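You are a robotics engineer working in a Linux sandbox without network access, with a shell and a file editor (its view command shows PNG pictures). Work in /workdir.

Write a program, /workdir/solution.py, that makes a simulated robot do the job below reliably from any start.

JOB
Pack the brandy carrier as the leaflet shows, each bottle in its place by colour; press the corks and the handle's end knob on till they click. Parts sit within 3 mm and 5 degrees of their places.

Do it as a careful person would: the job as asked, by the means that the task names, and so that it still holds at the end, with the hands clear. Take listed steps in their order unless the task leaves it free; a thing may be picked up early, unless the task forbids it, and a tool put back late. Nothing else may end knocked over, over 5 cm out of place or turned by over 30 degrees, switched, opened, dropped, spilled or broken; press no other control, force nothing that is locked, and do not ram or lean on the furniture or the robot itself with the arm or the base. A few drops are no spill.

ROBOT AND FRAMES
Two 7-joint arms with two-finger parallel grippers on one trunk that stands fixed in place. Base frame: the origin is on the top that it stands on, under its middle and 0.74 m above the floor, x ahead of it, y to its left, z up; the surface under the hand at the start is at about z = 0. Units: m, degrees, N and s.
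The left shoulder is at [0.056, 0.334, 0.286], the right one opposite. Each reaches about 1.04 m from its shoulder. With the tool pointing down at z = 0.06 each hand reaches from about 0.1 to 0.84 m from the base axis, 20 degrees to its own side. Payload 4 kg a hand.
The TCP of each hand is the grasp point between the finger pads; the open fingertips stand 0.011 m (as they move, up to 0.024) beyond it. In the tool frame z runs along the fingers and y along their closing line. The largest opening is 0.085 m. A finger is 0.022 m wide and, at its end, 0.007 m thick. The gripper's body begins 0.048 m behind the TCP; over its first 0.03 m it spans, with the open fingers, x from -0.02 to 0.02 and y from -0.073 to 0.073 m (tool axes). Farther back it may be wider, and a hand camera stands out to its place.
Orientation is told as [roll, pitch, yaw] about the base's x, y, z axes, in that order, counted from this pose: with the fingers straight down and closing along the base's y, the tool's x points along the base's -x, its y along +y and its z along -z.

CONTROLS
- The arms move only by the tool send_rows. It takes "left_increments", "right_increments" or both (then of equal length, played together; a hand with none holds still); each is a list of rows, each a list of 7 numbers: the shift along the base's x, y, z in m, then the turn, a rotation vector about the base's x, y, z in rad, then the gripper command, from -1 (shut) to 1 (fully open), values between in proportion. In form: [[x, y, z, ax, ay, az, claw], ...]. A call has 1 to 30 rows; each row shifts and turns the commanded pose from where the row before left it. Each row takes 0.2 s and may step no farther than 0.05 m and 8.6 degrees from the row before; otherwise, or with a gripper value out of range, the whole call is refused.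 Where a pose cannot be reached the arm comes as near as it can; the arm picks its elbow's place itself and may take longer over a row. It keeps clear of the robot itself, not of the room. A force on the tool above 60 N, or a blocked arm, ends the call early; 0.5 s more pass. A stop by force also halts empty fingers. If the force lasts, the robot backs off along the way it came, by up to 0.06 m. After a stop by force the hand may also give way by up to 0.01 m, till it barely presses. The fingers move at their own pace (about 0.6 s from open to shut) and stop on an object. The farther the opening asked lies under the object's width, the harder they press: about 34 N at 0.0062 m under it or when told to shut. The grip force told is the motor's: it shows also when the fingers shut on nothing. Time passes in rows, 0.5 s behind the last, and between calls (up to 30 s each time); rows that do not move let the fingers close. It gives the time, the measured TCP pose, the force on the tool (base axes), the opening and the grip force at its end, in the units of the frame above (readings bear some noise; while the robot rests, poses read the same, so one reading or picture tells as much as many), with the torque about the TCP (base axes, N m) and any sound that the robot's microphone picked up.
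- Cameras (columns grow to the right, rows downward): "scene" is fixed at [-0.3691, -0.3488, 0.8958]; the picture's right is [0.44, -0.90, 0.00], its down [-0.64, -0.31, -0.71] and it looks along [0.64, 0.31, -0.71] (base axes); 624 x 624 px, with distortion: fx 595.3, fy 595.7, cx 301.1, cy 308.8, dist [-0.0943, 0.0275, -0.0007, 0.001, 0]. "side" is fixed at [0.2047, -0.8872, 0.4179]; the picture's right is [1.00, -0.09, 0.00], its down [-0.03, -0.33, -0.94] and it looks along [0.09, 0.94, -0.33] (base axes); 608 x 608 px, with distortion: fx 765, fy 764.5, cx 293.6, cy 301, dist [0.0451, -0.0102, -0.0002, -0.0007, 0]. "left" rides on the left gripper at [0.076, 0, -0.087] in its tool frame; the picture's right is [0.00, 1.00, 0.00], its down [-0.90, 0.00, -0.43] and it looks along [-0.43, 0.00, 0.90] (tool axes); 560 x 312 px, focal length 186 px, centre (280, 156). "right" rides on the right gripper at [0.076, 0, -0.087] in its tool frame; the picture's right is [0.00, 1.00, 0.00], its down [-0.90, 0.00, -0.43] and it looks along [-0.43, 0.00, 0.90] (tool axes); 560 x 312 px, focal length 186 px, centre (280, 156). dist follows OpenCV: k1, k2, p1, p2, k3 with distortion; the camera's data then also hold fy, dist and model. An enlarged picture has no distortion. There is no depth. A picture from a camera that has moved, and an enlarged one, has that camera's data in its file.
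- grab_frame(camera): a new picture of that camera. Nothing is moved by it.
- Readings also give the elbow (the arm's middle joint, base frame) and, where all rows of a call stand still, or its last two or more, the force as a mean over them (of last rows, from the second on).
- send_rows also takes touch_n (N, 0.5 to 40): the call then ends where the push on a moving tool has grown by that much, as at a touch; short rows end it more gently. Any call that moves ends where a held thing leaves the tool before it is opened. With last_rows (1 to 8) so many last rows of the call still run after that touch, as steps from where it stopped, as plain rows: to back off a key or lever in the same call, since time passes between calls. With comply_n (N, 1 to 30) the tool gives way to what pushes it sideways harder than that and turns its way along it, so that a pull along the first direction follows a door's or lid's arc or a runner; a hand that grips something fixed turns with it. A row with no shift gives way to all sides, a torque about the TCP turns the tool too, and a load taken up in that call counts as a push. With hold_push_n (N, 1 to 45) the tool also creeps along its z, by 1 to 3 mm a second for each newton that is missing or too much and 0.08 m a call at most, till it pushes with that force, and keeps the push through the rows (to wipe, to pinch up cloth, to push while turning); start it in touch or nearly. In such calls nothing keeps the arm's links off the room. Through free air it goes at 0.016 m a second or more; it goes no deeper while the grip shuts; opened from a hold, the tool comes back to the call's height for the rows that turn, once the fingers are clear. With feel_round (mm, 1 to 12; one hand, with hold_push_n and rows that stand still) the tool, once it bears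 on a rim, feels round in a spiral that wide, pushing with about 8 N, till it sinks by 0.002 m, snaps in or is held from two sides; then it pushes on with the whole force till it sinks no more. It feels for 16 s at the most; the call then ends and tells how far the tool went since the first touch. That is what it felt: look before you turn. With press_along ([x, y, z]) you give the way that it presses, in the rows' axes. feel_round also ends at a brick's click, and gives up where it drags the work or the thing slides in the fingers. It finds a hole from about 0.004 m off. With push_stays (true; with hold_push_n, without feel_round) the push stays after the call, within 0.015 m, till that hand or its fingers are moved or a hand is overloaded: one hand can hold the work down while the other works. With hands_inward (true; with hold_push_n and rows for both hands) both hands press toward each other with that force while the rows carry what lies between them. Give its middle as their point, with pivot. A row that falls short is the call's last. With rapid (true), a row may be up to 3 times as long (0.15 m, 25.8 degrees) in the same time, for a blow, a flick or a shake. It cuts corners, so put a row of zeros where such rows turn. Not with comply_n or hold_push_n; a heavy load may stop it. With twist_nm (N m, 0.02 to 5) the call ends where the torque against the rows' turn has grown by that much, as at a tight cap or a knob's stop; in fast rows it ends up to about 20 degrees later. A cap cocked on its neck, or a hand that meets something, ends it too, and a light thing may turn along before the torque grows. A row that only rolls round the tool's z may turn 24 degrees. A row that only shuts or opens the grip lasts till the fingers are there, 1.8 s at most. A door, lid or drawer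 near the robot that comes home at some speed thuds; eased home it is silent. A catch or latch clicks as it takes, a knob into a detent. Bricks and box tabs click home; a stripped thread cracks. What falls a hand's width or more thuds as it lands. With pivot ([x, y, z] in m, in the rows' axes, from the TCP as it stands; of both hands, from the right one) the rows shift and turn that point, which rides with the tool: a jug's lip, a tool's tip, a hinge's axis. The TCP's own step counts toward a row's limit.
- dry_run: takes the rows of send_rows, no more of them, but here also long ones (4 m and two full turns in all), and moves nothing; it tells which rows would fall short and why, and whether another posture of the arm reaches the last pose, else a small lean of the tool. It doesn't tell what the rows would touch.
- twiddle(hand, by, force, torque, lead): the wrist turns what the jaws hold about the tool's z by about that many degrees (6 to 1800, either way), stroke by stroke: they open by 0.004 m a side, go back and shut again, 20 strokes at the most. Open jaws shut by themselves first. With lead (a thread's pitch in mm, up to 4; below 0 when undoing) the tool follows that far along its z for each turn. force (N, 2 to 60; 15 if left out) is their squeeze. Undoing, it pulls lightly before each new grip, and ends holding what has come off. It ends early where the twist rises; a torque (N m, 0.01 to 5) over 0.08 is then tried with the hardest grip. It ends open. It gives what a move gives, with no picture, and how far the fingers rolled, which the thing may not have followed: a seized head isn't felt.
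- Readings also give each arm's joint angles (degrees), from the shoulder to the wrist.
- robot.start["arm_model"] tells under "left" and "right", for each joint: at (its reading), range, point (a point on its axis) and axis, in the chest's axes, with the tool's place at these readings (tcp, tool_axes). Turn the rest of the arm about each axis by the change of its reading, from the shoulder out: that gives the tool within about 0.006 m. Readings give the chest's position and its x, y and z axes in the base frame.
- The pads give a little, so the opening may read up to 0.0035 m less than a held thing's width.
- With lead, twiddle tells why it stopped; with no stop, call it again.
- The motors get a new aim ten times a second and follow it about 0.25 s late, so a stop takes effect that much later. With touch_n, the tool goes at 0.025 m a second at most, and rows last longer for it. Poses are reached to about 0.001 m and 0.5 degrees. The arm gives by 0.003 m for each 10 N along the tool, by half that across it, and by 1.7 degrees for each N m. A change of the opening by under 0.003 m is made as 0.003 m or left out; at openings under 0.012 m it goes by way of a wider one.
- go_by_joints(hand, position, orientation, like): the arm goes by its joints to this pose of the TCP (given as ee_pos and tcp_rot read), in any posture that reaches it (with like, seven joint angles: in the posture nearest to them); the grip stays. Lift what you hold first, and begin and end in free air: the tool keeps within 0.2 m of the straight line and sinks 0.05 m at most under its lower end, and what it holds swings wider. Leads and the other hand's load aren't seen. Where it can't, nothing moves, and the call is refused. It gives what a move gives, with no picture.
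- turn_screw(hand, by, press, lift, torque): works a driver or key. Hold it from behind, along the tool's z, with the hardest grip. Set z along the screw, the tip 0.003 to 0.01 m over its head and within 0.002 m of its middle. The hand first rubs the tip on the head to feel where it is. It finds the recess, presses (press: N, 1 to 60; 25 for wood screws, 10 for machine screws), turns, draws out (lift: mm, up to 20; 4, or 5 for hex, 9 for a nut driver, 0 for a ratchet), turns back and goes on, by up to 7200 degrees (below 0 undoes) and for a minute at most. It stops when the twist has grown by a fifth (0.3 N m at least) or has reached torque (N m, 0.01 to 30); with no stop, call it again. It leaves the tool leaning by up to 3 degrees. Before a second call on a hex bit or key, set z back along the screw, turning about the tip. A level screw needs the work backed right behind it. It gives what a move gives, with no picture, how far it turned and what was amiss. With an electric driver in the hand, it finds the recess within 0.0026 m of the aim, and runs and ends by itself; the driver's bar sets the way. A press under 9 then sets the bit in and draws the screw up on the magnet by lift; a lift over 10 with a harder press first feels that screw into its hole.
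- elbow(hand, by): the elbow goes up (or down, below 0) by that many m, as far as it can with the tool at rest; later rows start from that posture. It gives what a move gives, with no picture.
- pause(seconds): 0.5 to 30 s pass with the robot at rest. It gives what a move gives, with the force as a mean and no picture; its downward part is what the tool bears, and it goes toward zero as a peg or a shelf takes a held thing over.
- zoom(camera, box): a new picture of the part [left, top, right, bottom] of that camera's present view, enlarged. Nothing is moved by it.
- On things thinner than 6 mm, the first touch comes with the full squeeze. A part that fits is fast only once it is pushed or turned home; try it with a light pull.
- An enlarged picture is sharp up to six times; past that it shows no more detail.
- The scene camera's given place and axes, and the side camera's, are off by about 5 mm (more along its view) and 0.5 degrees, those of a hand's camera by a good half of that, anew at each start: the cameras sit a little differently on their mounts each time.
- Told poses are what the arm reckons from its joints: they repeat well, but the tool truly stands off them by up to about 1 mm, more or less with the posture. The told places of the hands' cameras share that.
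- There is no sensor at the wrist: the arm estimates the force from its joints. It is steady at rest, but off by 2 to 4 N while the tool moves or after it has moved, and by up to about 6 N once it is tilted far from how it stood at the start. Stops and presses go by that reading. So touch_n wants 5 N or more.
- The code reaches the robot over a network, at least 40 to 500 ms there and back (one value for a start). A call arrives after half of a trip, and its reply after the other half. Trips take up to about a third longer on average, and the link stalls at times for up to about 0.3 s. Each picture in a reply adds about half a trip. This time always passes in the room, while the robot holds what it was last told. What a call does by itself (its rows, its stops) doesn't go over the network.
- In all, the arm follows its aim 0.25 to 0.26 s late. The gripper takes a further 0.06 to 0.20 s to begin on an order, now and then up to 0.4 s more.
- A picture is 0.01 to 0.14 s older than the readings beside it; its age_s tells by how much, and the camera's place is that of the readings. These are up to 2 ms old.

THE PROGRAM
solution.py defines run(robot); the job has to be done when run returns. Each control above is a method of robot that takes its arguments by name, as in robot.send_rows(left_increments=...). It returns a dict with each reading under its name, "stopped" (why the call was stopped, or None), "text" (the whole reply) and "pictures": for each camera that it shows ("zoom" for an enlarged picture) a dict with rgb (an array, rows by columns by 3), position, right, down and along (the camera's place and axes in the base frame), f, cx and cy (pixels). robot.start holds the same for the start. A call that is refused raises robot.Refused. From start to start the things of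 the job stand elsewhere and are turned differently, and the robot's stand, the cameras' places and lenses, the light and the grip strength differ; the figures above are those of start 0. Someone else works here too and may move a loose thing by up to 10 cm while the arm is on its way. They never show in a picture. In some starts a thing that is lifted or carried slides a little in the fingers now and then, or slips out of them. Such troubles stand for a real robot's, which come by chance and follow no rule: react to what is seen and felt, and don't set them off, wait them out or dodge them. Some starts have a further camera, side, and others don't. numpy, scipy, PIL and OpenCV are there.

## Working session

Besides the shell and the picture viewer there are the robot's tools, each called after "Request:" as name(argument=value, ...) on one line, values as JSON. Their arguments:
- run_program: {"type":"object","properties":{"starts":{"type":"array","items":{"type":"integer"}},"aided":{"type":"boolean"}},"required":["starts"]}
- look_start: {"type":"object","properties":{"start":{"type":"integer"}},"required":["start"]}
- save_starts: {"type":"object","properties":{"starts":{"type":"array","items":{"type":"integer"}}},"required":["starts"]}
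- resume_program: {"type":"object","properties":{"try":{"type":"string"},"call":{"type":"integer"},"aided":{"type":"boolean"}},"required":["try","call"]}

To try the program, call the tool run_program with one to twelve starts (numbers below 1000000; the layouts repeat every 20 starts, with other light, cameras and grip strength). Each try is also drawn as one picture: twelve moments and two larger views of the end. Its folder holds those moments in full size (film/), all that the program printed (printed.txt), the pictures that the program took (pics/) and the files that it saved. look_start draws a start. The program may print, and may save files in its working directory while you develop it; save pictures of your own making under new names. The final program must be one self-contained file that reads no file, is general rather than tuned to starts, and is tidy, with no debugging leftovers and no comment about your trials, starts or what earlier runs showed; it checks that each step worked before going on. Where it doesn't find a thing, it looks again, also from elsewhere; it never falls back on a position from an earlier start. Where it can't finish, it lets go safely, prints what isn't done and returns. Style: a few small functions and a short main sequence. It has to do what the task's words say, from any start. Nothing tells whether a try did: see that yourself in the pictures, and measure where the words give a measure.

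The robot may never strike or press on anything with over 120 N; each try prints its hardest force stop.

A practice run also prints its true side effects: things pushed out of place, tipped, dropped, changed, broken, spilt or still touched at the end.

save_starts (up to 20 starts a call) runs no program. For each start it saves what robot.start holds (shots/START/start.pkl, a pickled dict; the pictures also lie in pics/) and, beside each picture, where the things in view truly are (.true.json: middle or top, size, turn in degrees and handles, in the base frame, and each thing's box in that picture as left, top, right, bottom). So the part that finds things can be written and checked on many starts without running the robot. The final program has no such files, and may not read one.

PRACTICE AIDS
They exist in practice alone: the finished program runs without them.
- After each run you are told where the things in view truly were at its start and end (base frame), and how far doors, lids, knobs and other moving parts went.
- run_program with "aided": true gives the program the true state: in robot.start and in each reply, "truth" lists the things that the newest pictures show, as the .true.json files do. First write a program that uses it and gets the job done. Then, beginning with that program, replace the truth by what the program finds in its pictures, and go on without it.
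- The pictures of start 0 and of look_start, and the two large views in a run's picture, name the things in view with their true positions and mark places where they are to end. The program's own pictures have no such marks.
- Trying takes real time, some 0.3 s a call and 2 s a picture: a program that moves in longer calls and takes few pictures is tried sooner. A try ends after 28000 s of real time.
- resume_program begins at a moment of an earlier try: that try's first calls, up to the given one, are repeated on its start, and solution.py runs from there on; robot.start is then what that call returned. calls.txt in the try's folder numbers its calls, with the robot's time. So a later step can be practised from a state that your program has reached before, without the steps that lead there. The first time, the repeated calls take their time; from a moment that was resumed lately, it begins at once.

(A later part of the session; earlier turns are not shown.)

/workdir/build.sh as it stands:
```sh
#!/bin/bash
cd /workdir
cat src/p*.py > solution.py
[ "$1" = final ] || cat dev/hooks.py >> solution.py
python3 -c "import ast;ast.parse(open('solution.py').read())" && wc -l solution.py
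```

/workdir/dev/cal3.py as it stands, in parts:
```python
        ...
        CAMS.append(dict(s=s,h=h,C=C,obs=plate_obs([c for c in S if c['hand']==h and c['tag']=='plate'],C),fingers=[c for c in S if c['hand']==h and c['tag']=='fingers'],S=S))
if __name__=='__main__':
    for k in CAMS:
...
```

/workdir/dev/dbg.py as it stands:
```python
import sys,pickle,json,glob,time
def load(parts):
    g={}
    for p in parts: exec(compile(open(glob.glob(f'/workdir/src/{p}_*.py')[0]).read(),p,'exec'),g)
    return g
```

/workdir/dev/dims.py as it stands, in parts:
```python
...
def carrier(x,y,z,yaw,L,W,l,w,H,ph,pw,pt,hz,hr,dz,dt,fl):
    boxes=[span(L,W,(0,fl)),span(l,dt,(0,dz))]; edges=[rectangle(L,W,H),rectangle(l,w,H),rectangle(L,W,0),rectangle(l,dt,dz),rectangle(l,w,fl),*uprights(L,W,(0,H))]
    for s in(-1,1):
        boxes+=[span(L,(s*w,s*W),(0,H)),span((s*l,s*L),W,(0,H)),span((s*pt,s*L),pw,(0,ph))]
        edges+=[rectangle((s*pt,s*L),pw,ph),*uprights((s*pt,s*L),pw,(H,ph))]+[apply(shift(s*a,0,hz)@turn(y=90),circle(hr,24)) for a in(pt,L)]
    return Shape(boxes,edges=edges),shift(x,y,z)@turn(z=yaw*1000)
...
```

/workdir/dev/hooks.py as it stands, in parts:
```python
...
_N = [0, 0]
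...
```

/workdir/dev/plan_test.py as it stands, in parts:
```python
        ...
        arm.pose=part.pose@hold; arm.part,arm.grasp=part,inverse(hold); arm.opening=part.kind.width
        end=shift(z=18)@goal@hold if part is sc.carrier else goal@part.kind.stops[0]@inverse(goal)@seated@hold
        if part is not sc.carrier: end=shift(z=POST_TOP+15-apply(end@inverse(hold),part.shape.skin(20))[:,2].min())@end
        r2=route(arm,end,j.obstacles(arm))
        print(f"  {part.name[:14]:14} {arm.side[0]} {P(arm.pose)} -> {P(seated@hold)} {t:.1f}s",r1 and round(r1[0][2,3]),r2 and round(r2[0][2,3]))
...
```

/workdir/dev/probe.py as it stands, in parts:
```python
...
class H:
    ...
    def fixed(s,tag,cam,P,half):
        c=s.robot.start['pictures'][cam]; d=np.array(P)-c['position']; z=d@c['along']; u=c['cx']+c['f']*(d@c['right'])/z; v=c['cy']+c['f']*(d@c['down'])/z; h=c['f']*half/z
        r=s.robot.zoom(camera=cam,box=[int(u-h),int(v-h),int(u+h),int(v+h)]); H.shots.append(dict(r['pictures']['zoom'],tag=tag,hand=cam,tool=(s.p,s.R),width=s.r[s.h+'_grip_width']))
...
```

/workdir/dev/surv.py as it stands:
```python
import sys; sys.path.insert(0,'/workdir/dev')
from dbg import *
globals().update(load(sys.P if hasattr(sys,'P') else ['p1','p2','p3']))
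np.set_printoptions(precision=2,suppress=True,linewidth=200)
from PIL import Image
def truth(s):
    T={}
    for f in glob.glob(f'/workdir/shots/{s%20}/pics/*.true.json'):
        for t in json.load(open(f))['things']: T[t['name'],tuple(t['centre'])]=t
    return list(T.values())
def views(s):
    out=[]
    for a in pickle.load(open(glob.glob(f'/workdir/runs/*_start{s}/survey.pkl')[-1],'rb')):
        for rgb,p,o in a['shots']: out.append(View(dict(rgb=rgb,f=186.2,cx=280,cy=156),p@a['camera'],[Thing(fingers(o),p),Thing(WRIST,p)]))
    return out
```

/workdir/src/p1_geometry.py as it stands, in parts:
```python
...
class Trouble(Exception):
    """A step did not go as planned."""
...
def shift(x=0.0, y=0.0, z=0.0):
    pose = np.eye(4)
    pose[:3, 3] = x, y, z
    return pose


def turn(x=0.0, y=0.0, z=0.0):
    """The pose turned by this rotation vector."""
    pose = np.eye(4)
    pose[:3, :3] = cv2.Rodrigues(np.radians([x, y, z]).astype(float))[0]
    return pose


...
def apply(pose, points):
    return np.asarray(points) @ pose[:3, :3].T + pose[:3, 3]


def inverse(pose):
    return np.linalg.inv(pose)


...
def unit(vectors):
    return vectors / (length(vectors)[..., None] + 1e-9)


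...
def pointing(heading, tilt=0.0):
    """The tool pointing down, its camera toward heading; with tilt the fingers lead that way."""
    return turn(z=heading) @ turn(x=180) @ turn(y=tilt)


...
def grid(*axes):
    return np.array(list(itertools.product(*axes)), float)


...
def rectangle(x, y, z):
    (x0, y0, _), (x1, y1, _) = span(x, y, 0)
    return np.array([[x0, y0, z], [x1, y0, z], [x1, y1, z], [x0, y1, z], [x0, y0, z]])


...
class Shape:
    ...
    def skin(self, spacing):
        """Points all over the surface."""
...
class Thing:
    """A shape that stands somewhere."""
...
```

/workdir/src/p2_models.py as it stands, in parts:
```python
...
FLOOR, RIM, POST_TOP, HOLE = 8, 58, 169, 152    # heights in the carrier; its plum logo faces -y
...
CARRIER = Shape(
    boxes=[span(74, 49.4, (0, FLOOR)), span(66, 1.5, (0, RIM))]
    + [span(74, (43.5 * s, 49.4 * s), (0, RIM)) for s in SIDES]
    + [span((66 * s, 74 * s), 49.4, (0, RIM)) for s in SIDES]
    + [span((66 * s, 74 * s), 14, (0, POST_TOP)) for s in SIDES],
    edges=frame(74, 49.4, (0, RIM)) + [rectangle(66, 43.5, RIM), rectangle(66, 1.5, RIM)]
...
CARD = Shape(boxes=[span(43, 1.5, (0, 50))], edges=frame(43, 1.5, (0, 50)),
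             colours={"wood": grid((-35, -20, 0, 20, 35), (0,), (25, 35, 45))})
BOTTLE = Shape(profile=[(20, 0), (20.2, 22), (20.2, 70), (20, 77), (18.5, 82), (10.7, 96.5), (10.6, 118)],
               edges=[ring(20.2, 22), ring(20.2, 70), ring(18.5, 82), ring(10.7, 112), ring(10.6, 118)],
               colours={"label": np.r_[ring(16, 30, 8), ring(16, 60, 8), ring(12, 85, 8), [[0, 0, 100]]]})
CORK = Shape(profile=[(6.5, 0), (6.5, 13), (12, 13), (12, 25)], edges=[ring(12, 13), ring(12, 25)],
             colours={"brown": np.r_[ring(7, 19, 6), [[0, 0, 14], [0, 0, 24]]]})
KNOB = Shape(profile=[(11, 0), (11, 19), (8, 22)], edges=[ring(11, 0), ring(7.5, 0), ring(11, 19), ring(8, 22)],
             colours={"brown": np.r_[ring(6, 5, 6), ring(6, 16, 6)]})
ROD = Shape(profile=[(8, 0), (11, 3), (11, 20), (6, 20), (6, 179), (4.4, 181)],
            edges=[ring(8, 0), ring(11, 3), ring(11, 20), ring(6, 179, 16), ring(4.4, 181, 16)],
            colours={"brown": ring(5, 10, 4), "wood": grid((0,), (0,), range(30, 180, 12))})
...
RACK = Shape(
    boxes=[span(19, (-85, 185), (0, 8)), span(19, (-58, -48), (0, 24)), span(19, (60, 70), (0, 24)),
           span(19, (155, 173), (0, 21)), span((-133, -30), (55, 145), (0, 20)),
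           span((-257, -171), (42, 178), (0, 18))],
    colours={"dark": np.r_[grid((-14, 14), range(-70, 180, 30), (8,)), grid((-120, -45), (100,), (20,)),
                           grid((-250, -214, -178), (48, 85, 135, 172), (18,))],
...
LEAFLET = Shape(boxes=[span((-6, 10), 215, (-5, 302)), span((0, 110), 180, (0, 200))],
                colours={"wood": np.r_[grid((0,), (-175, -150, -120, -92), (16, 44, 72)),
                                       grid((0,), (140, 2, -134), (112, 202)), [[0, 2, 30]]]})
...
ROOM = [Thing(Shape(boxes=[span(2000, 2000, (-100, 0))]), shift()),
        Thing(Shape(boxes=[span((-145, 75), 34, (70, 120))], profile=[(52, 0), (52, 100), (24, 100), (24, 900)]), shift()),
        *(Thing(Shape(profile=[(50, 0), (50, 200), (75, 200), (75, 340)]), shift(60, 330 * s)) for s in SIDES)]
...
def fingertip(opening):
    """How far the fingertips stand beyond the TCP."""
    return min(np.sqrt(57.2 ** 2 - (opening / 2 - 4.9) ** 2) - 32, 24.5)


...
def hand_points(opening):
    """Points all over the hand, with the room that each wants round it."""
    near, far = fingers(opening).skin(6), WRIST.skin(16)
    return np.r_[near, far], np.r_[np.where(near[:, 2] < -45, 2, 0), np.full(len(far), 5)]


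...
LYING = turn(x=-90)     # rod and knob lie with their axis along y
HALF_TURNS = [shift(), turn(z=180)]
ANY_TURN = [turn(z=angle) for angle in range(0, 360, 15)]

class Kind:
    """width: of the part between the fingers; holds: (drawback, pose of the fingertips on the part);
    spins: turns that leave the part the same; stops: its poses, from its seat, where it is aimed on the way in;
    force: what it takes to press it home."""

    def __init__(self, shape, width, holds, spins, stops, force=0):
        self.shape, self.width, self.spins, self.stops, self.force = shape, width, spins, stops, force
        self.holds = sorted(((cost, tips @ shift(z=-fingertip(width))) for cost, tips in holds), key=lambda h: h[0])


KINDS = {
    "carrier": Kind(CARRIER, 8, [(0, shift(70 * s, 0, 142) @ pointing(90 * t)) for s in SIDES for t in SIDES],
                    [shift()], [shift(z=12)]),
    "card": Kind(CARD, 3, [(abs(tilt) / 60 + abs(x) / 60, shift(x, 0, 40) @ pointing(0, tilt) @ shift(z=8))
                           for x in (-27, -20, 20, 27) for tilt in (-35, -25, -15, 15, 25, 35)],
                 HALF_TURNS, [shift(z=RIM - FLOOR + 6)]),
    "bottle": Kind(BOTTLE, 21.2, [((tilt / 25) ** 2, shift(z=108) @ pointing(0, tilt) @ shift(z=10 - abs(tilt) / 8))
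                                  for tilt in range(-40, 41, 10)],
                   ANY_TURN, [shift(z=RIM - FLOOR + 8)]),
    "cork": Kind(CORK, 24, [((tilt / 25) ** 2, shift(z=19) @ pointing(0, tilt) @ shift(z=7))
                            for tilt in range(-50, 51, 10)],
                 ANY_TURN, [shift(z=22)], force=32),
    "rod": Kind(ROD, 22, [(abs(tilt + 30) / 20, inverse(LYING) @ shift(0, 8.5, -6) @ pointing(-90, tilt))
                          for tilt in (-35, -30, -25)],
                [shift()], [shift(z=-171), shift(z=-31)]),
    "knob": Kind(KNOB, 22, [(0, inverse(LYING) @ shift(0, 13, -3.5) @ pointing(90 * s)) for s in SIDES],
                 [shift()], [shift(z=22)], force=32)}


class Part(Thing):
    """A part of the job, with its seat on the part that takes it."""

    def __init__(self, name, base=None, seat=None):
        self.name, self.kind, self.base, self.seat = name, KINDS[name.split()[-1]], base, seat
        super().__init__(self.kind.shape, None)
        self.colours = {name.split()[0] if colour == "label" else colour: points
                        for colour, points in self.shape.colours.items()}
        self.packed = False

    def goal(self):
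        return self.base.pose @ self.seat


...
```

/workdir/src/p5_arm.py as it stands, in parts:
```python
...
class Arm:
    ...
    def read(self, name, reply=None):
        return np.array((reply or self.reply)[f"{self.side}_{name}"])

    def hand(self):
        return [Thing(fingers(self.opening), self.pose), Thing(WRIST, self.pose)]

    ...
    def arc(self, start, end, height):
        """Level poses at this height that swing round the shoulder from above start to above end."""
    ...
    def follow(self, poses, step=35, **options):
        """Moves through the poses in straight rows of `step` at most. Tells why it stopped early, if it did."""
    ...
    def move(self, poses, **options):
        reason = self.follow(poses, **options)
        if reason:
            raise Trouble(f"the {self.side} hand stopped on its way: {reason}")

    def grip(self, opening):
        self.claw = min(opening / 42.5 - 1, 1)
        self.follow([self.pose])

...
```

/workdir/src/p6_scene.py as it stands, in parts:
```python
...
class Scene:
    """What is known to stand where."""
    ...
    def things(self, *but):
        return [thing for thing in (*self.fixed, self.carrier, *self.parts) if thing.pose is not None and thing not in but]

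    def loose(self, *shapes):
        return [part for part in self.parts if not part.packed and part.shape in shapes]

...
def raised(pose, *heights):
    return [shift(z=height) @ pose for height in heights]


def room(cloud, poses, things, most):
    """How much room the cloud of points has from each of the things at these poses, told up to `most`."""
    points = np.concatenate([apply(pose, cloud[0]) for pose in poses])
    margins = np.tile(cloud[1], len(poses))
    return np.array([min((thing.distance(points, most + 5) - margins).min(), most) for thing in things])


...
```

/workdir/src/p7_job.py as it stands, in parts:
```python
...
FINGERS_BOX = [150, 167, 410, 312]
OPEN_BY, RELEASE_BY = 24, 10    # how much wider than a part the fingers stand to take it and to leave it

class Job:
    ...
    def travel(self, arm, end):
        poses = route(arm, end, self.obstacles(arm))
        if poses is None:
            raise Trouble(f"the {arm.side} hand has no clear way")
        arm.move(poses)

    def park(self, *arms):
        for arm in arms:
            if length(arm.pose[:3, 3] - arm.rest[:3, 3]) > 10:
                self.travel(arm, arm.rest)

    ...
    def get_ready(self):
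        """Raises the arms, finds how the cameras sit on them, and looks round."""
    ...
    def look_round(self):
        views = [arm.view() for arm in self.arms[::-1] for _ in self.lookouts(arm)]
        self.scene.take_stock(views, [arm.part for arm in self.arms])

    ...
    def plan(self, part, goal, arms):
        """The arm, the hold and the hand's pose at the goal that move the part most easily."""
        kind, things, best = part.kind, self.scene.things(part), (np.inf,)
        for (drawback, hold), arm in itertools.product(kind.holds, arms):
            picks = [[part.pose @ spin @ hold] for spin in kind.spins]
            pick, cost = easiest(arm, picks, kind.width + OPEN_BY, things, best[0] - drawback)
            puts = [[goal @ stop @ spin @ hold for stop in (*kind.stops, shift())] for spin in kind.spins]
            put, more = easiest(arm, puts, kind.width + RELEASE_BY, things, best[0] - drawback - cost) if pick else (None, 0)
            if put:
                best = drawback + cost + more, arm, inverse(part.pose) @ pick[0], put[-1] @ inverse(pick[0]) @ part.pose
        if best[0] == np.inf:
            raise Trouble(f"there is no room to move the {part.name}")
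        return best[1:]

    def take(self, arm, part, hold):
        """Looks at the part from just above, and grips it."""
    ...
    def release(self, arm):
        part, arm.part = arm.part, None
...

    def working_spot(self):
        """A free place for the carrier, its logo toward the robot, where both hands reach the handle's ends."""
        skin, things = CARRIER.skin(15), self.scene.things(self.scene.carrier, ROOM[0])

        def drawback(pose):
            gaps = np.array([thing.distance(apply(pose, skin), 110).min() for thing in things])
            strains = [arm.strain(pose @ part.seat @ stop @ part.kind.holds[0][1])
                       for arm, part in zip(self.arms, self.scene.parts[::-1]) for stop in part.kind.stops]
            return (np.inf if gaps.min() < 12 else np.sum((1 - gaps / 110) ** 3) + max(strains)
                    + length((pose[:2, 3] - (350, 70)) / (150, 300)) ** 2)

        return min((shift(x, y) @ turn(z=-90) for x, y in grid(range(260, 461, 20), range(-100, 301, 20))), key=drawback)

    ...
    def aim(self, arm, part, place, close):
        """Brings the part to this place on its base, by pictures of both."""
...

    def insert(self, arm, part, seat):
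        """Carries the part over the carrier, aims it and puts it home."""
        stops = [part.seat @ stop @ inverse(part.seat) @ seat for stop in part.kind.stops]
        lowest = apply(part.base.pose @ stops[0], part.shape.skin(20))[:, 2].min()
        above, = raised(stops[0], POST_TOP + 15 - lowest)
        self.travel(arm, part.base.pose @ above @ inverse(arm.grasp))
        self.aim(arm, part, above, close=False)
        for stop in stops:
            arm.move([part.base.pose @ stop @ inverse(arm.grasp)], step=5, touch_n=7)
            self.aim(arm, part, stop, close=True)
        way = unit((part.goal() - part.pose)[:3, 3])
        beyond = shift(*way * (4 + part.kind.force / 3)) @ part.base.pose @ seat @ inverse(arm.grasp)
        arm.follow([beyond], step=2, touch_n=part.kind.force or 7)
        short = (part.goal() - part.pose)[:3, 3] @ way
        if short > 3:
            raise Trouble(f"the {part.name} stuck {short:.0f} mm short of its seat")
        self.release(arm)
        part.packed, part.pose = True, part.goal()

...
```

View /workdir/tmp/m.png

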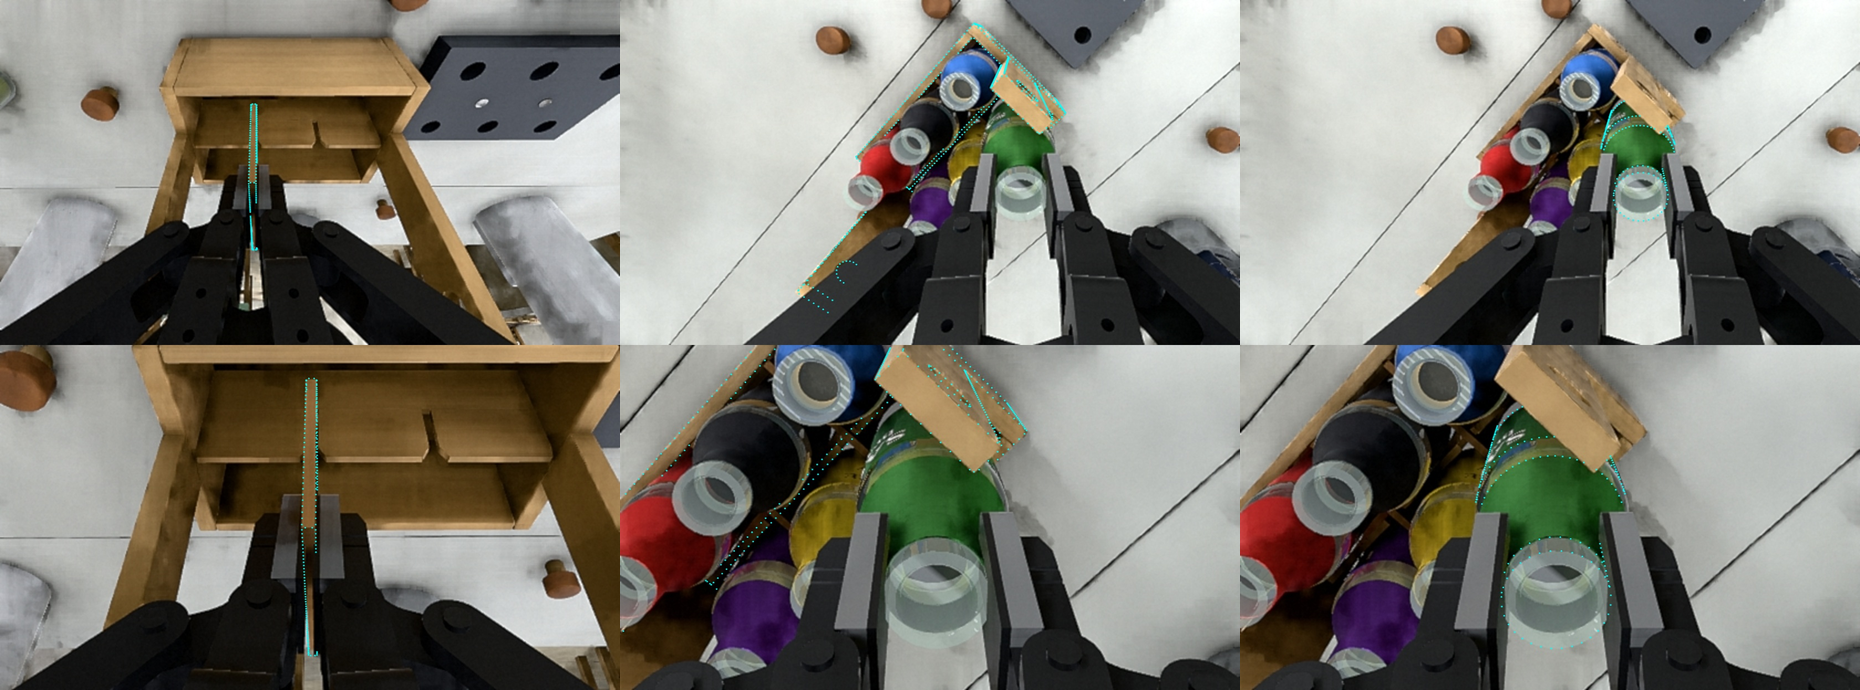

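```bash
cd /workdir && python3 - <<'EOF'
import sys; sys.P=['p1','p2','p3','p4','p5','p6','p7']
sys.path.insert(0,'/workdir/dev')
from surv import *
print(sorted({tuple(t['centre'][:2]) for s in range(20) for t in truth(s) if 'rod' in t['name']}))
class R: start={f"{s}_{k}":v for s in ('left','right') for k,v in dict(grip_width=.085,ee_pos=[0,0,0],tcp_rot=[0,0,0]).items()}
j=Job(R); rod=j.scene.parts[-2]; r=j.arms[1]
for y in range(-100,260,50):
    row=[]
    for x in range(260,480,40):
        g=shift(x,y)@turn(z=-90)@rod.seat
        poses=[g@s@rod.kind.holds[0][1] for s in (*rod.kind.stops,shift())]
        row.append(f"{max(map(r.strain,poses)):5.2f}/{room(hand_points(32),poses,ROOM,12).min():3.0f}")
    print(y,*row)
EOF
```

```text
[(0.401, -0.3), (0.401, -0.2), (0.451, -0.3), (0.451, -0.25), (0.501, -0.4), (0.501, -0.35), (0.501, -0.3), (0.501, -0.25), (0.501, -0.2), (0.501, -0.15)]
-100   inf/ 12  0.64/ 12  0.36/ 12  0.24/ 12  0.20/ 12  0.18/ 12
-50   inf/ 12  0.80/ 12  0.48/ 12  0.33/ 12  0.26/ 12  0.23/ 12
0   inf/ 12  0.90/ 12  0.58/ 12  0.42/ 12  0.33/ 12  0.28/ 12
50   inf/ 12  0.95/ 12  0.66/ 12  0.49/ 12  0.40/ 12  0.34/ 12
100   inf/ 12  0.96/ 12  0.71/ 12  0.55/ 12  0.45/ 12  0.38/ 12
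150   inf/ 12  1.01/ 12  0.80/ 12  0.66/ 12  0.56/ 12  0.50/ 12
200  1.49/ 12  1.18/ 12  1.01/ 12  0.89/ 12  0.80/ 12  0.74/ 12
250  1.69/ 12  1.51/ 12  1.36/ 12  1.25/ 12  1.18/ 12  1.12/ 12
```

```bash
cd /workdir && cat > dev/layout.py <<'EOF'
import sys; sys.P=['p1','p2','p3','p4','p5','p6','p7']
sys.path.insert(0,'/workdir/dev')
from surv import *
NAMES=dict(cherry='red',walnut='black',fig='blue',plum='purple',quince='yellow',sage='green')
class R: start={f"{s}_{k}":v for s in ('left','right') for k,v in dict(grip_width=.085,ee_pos=[0,0,0],tcp_rot=[0,0,0]).items()}
def job_from_truth(s,leaflet=None):
    j=Job(R); sc=j.scene; T=truth(s)
    for a in j.arms: a.pose=a.rest
    xy=lambda t: shift(1000*t['centre'][0],1000*t['centre'][1])
    rack=xy([t for t in T if 'rod' in t['name']][0]); sc.fixed.append(Thing(RACK,rack))
    for part,place in zip(sc.loose(CARD,ROD,KNOB),(shift(-81,75,4),shift(-81,125,4),shift(0,-90.5,26)@LYING,shift(0,153,26)@LYING)): part.pose=rack@place
    t=[t for t in T if 'carrier' in t['name']][0]; sc.carrier.pose=xy(t)@turn(z=t['yaw'])
    for t in T:
        n=t['name'].split()[0]
        if n in NAMES: [p for p in sc.parts if p.name==NAMES[n]+' bottle'][0].pose=xy(t)
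    corks=[t for t in T if t['name']=='cork']
    for p,t in zip(sc.loose(CORK),corks): p.pose=xy(t)
    if leaflet is not None: sc.fixed.append(Thing(LEAFLET,leaflet))
    return j
def draw(j,extra=()):
    im=np.full((400,600,3),255,np.uint8)
    px=lambda p: np.c_[350-p[:,1]/2,350-p[:,0]/2].astype(np.int32)
    for th in j.scene.things(ROOM[0]):
        for x,y in px(apply(th.pose,th.shape.skin(5))):
            if 0<=x<600 and 0<=y<400: im[y,x]=(0,0,200) if th.shape is CORK else (0,130,0) if th.shape is BOTTLE else (90,90,90)
    for pose in extra: cv2.polylines(im,[px(apply(pose,rectangle(74,49.4,0)))],True,(255,0,0))
    return im
if __name__=='__main__':
    ims=[]
    for s in map(int,sys.argv[1:]):
        j=job_from_truth(s); im=draw(j,[j.working_spot()])[30:,50:560].copy(); cv2.putText(im,str(s),(5,20),0,.7,(0,0,0),2); ims.append(im)
    while len(ims)%4: ims.append(ims[0]*0)
    cv2.imwrite('/workdir/tmp/m.png',np.vstack([np.hstack(ims[i:i+4]) for i in range(0,len(ims),4)]))
EOF
python3 dev/layout.py $(seq 0 19)
```

```text
(no output)
```

View /workdir/tmp/m.png

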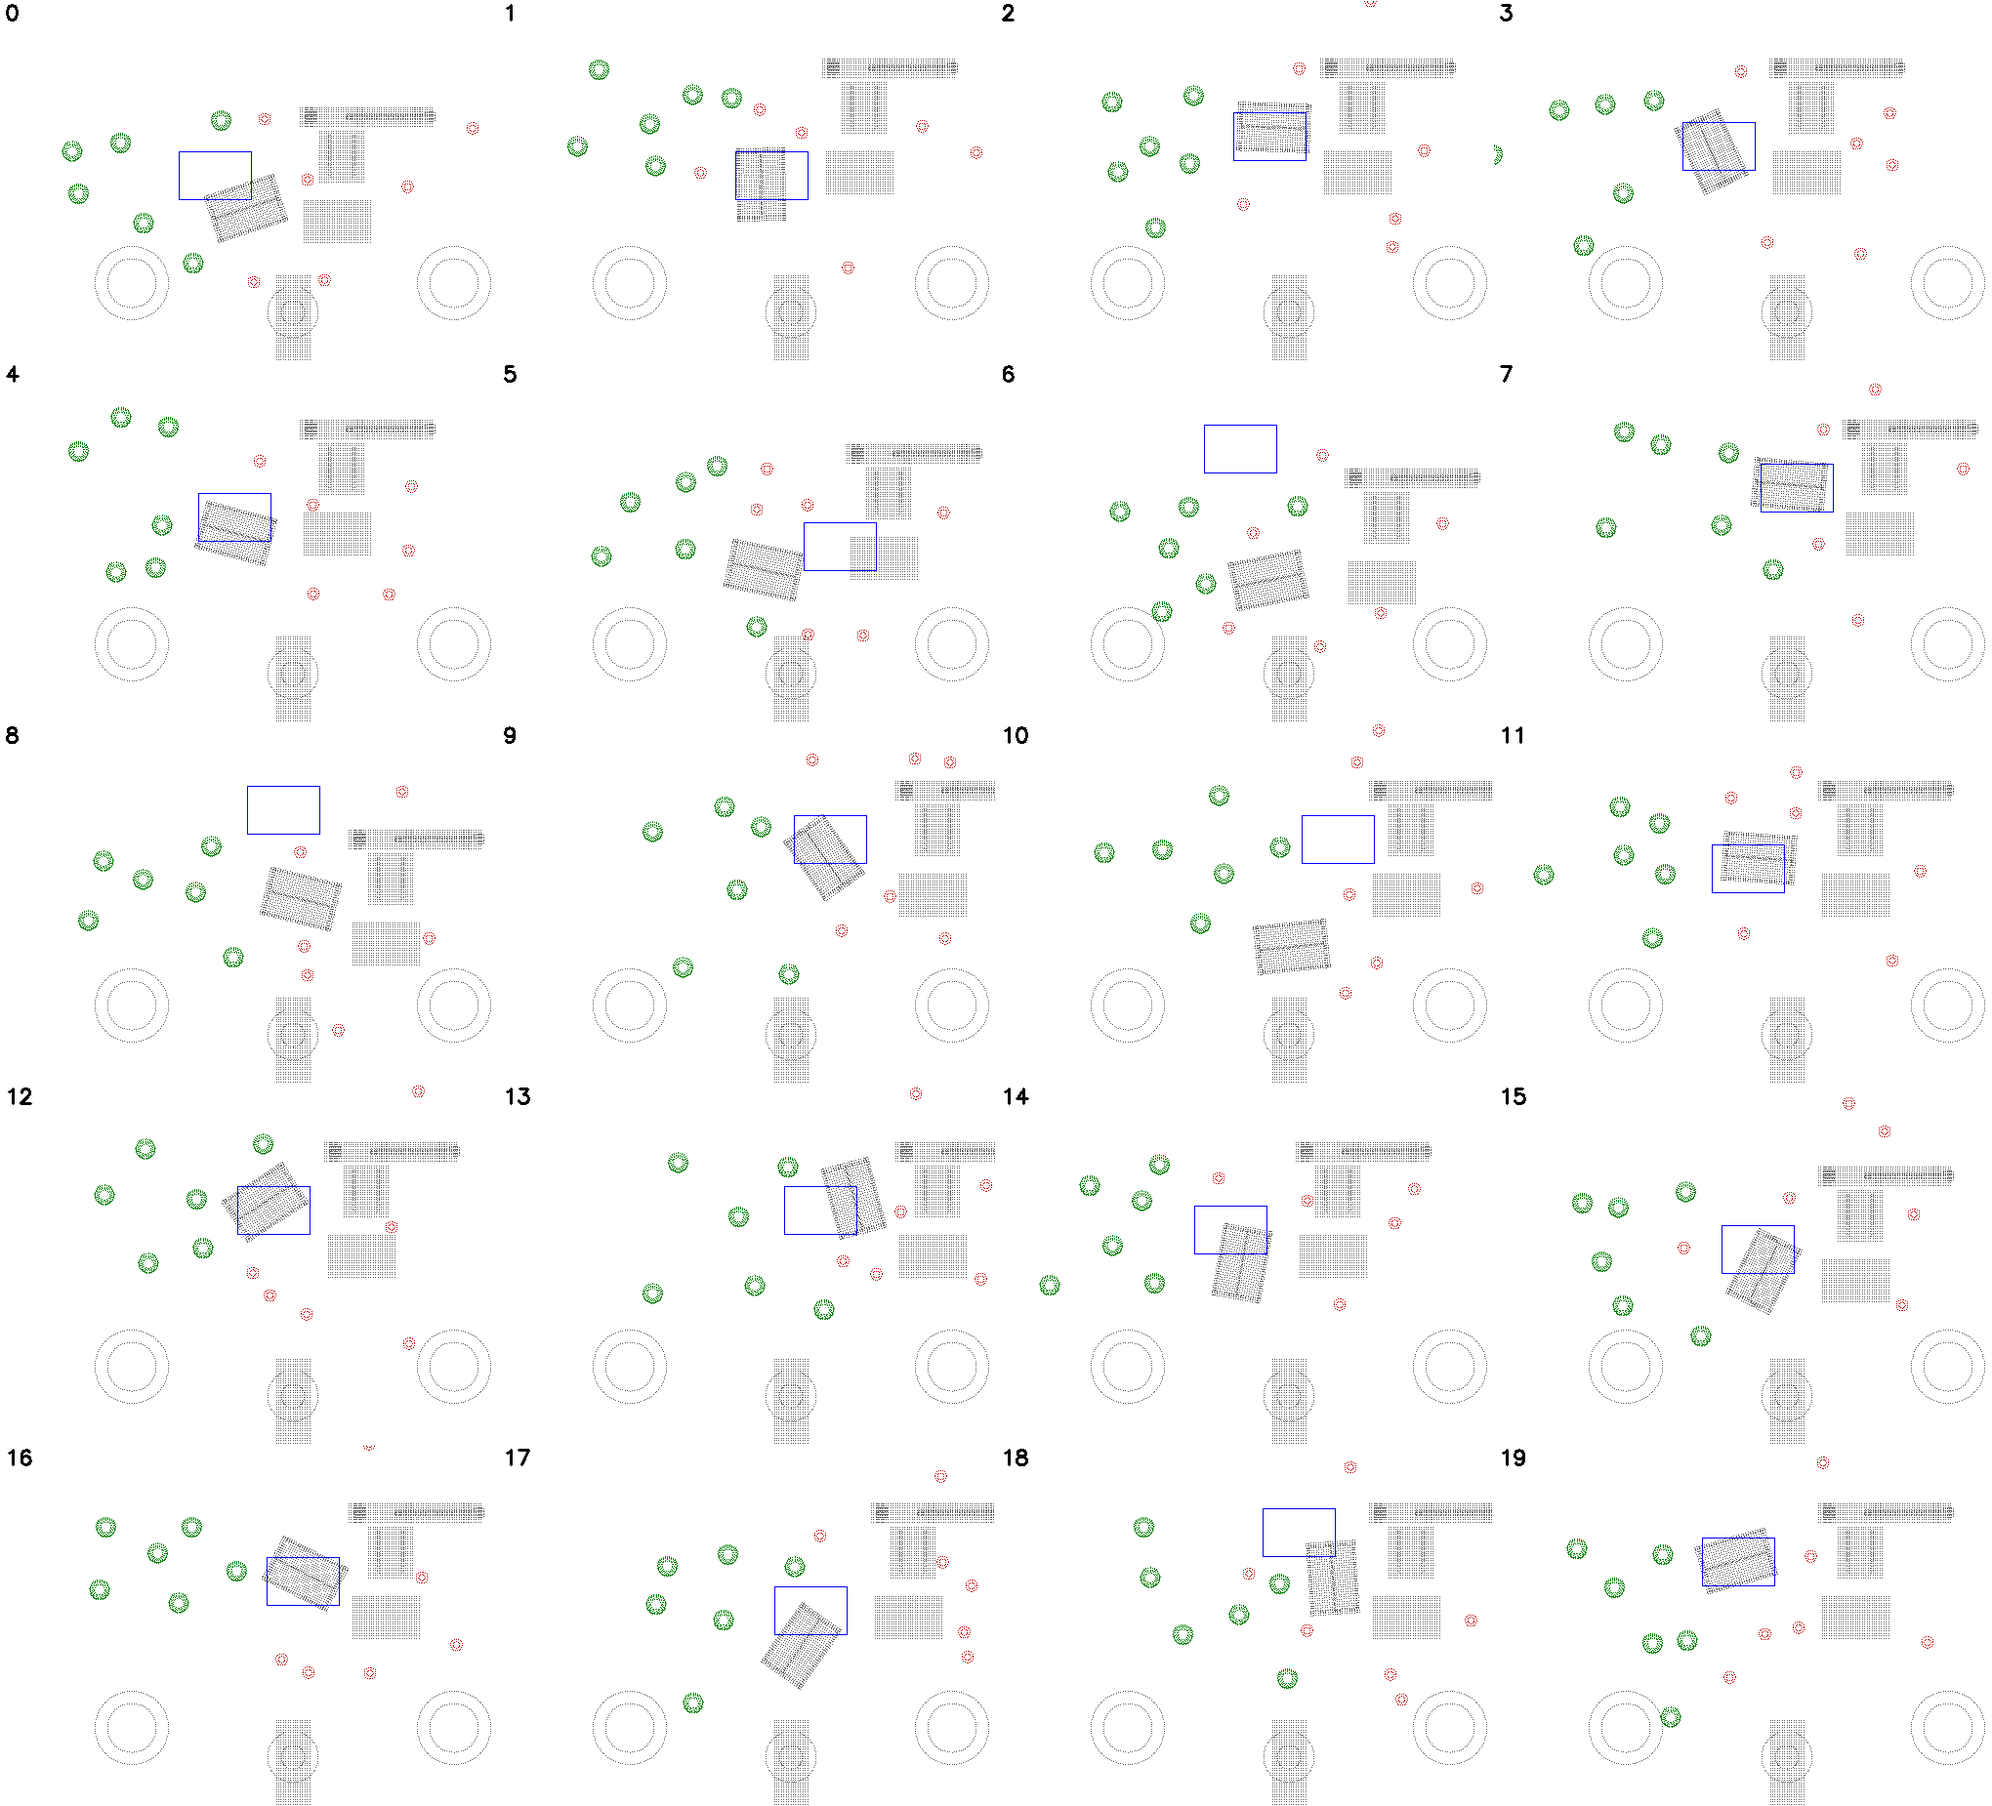

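```bash
cd /workdir && python3 - <<'EOF'
p='src/p2_models.py'; s=open(p).read()
i=s.index('class Kind:'); j=s.index('class Part(Thing):')
s=s[:i]+'''class Kind:
    """width: of the part between the fingers; holds: (drawback, pose of the fingertips on the part);
    spins: turns that leave the part the same; stops: its poses, from its seat, where it is aimed on the way in,
    the first of them above the posts; force: what presses it home; slack: how much wider the fingers come for it."""

    def __init__(self, shape, width, holds, spins, stops, force=0, slack=24):
        self.shape, self.width, self.spins, self.stops, self.force, self.slack = shape, width, spins, stops, force, slack
        self.holds = sorted(((cost, tips @ shift(z=-fingertip(width))) for cost, tips in holds), key=lambda h: h[0])


KINDS = {
    "carrier": Kind(CARRIER, 8, [(0, shift(70 * s, 0, 142) @ pointing(90 * t)) for s in SIDES for t in SIDES],
                    [shift()], [shift(z=18)]),
    "card": Kind(CARD, 3, [(abs(tilt) / 60 + abs(x) / 60, shift(x, 0, 40) @ pointing(0, tilt) @ shift(z=8))
                           for x in (-27, -20, 20, 27) for tilt in (-35, -25, -15, 15, 25, 35)],
                 HALF_TURNS, [shift(z=176), shift(z=56)]),
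    "bottle": Kind(BOTTLE, 21.2, [((tilt / 25) ** 2, shift(z=108) @ pointing(0, tilt) @ shift(z=10 - abs(tilt) / 8))
                                  for tilt in range(-40, 41, 10)],
                   ANY_TURN, [shift(z=176), shift(z=58)]),
    "cork": Kind(CORK, 24, [((tilt / 25) ** 2, shift(z=19) @ pointing(0, tilt) @ shift(z=7))
                            for tilt in range(-50, 51, 10)],
                 ANY_TURN, [shift(z=71), shift(z=22)], force=32),
    "rod": Kind(ROD, 22, [(abs(tilt + 30) / 20, inverse(LYING) @ shift(0, 8.5, -6) @ pointing(-90, tilt))
                          for tilt in (-35, -30, -25)],
                [shift()], [shift(0, -43, -171), shift(z=-171), shift(z=-31)]),
    "knob": Kind(KNOB, 22, [(lean / 15, inverse(LYING) @ shift(0, 13, lean / 7 - 3.5) @ pointing(90 * s, -lean * s))
                            for s in SIDES for lean in (0, 8, 15)],
                 [shift()], [shift(0, -43, 22), shift(z=22)], force=32, slack=10)}


'''+s[j:]
open(p,'w').write(s)

p='src/p7_job.py'; s=open(p).read()
s=s.replace('OPEN_BY, RELEASE_BY = 24, 10    # how much wider than a part the fingers stand to take it and to leave it','RELEASE_BY = 10     # how much wider than a part the fingers stand to leave it')
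s=s.replace('kind.width + OPEN_BY','kind.width + kind.slack').replace('part.kind.width + kind.slack','part.kind.width + part.kind.slack')
s=s.replace('''            picks = [[part.pose @ spin @ hold] for spin in kind.spins]
''','''            picks = [raised(part.pose @ spin @ hold, 180, 0) for spin in kind.spins]
''')
s=s.replace("inverse(part.pose) @ pick[0], put[-1] @ inverse(pick[0]) @ part.pose","inverse(part.pose) @ pick[-1], put[-1] @ inverse(pick[-1]) @ part.pose")
s=s.replace("for stop in part.kind.stops]\n            return","for stop in part.kind.stops + [shift()]]\n            return")
s=s.replace("grid(range(260, 461, 20), range(-100, 301, 20))","grid(range(240, 561, 20), range(-160, 321, 20))")
i=s.index('    def insert(')
s=s[:i]+'''    def insert(self, arm, part, spin):
        """Carries the part over the carrier, aims it and puts it home."""
        above, *stops = (part.seat @ stop @ spin for stop in part.kind.stops)
        self.travel(arm, part.base.pose @ above @ inverse(arm.grasp))
        self.aim(arm, part, above, close=False)
        for stop in stops:
            arm.move([part.base.pose @ stop @ inverse(arm.grasp)], step=5, touch_n=7)
            self.aim(arm, part, stop, close=True)
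        way = unit((part.goal() - part.pose)[:3, 3])
        beyond = shift(*way * (4 + part.kind.force / 3)) @ part.goal() @ spin @ inverse(arm.grasp)
        arm.follow([beyond], step=2, touch_n=part.kind.force or 7)
        short = (part.goal() - part.pose)[:3, 3] @ way
        if short > 3:
            raise Trouble(f"the {part.name} stuck {short:.0f} mm short of its seat")
        self.release(arm)
        part.packed, part.pose = True, part.goal()

    def pack(self, part):
        left, right = self.arms
        arms = {ROD: [right], KNOB: [left]}.get(part.shape, self.arms)
        arm, hold, seated = self.plan(part, part.goal(), arms)
        spin = inverse(part.goal()) @ seated
        self.park(*(other for other in self.arms if other is not arm))
        self.take(arm, part, hold)
        if part.shape is KNOB:
            self.park(arm)
            rod = self.scene.parts[-2]
            self.take(right, rod, rod.kind.holds[0][1])
        self.insert(arm, part, spin)
        if part.shape is KNOB:
            self.release(right)

    def recover(self):
        for arm in self.arms:
            if arm.part is None or arm.opening < arm.part.kind.width - 2.5:
                arm.part = None
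                arm.grip(50)
            else:
                raise Trouble("still holding")
            arm.follow(raised(arm.pose, max(210 - arm.pose[2, 3], 0)))
        self.look_round()

    def persist(self, step, *arguments):
        for _ in range(2):
            try:
                return step(*arguments)
            except Trouble as trouble:
                print(trouble)
                self.recover()
        return step(*arguments)


def run(robot):
    job = Job(robot)
    try:
        job.get_ready()
        job.look_round()
        job.persist(job.find_front)
        job.persist(job.set_up_carrier)
        for part in job.scene.parts:
            try:
                if part.base is job.scene.carrier or part.base.packed:
                    job.persist(job.pack, part)
            except Trouble as trouble:
                print("Skipped", part.name, trouble)
                if any(arm.part for arm in job.arms):
                    break
        job.park(*job.arms)
    except Trouble as trouble:
        print("Not done:", trouble)
'''
open(p,'w').write(s)
p='dev/plan_test.py'; s=open(p).read()
s=s.replace('''        end=shift(z=18)@goal@hold if part is sc.carrier else goal@part.kind.stops[0]@inverse(goal)@seated@hold
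        if part is not sc.carrier: end=shift(z=POST_TOP+15-apply(end@inverse(hold),part.shape.skin(20))[:,2].min())@end
''','''        end=goal@part.kind.stops[0]@inverse(goal)@seated@hold
''')
open(p,'w').write(s)
p='dev/hooks.py'; s=open(p).read()
s+='''
_look = Job.look_round
def _lr(self):
    ts = Scene.take_stock
    def save(scene, views, held):
        _N[1] += 1
        _pickle.dump(dict(views=[(cv2.imencode(".png", v.rgb)[1], v.pose, v.focal, v.centre, [(h.shape.boxes[0][0][1], h.pose) for h in v.hand[:1]]) for v in views],
                          parts=[(p.name, p.pose, p.packed) for p in [scene.carrier] + scene.parts], fixed=[t.pose for t in scene.fixed[4:]]), open(f"survey{_N[1]:02d}.pkl", "wb"))
        return ts(scene, views, held)
    Scene.take_stock = save
    try: return _look(self)
    finally: Scene.take_stock = ts
Job.look_round = _lr
'''
open(p,'w').write(s)
EOF
python3 dev/plan_test.py 5 6 8 9 > tmp/plan.txt; grep -E "start|None|room|carrier|rod|knob" tmp/plan.txt; ./build.sh
```

```text
start 5 leaflet [476. 348.]
  carrier        r [227. 125. 167.] h168 t0 -> [520. -50. 166.] h0 t-0 1.3s 212 304
  rod            r [ 448. -393.   41.] h-90 t-30 -> [520. -78. 167.] h-90 t-30 0.1s 210 210
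  knob           l [ 448. -133.   47.] h-90 t0 -> [520. 107. 173.] h-90 t0 0.1s 210 216
start 6 leaflet [480. 288.]
  carrier        l [205. -26. 167.] h191 t0 -> [420. 150. 166.] h0 t0 1.2s 212 304
  yellow bottle  l [134. 254. 124.] h-45 t-30 -> [390.  75. 132.] h210 t-30 1.0s 210 None
  rod            r [ 400. -393.   41.] h-90 t-30 -> [420. -18. 167.] h-90 t-30 0.1s 210 210
  knob           l [ 400. -133.   47.] h-90 t0 -> [420. 167. 173.] h-90 t0 0.1s 210 216
start 8 leaflet [452. 296.]
  carrier        r [294.  52. 167.] h167 t0 -> [ 520. -130.  166.] h0 t0 1.2s 212 214
  rod            r [ 400. -393.   41.] h-90 t-30 -> [ 520. -158.  167.] h-90 t-30 0.1s 210 210
  knob           l [ 400. -133.   47.] h-90 t0 -> [520.  27. 173.] h-90 t0 0.1s 210 216
start 9 leaflet [564. 232.]
  carrier        l [421. -27. 167.] h-55 t0 -> [400. -10. 166.] h0 t0 1.2s 212 184
  rod            r [ 500. -497.   41.] h-90 t-30 -> [ 400. -178.  167.] h-90 t-30 0.1s 210 210
  knob           l [ 500. -231.   48.] h-90 t15 -> [400.  13. 174.] h-90 t15 0.0s 210 217
1035 solution.py
```

```bash
cd /workdir && python3 - <<'EOF'
p='src/p7_job.py'; s=open(p).read()
s=s.replace('''            if put:
''','''            if put and all(map(arm.posture, arm.arc(pick[-1], put[0], put[0][2, 3]))):
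''')
open(p,'w').write(s)
EOF
python3 dev/plan_test.py 6 | grep -E "yellow|None"; ./build.sh
```

```text
  yellow bottle  l [134. 254. 124.] h-45 t-30 -> [390.  75. 132.] h210 t-30 0.9s 210 None
  yellow bottle' l [ 128. -188.   36.] h0 t0 -> [398.  80. 150.] h-45 t0 1.9s 210 220
1035 solution.py
```

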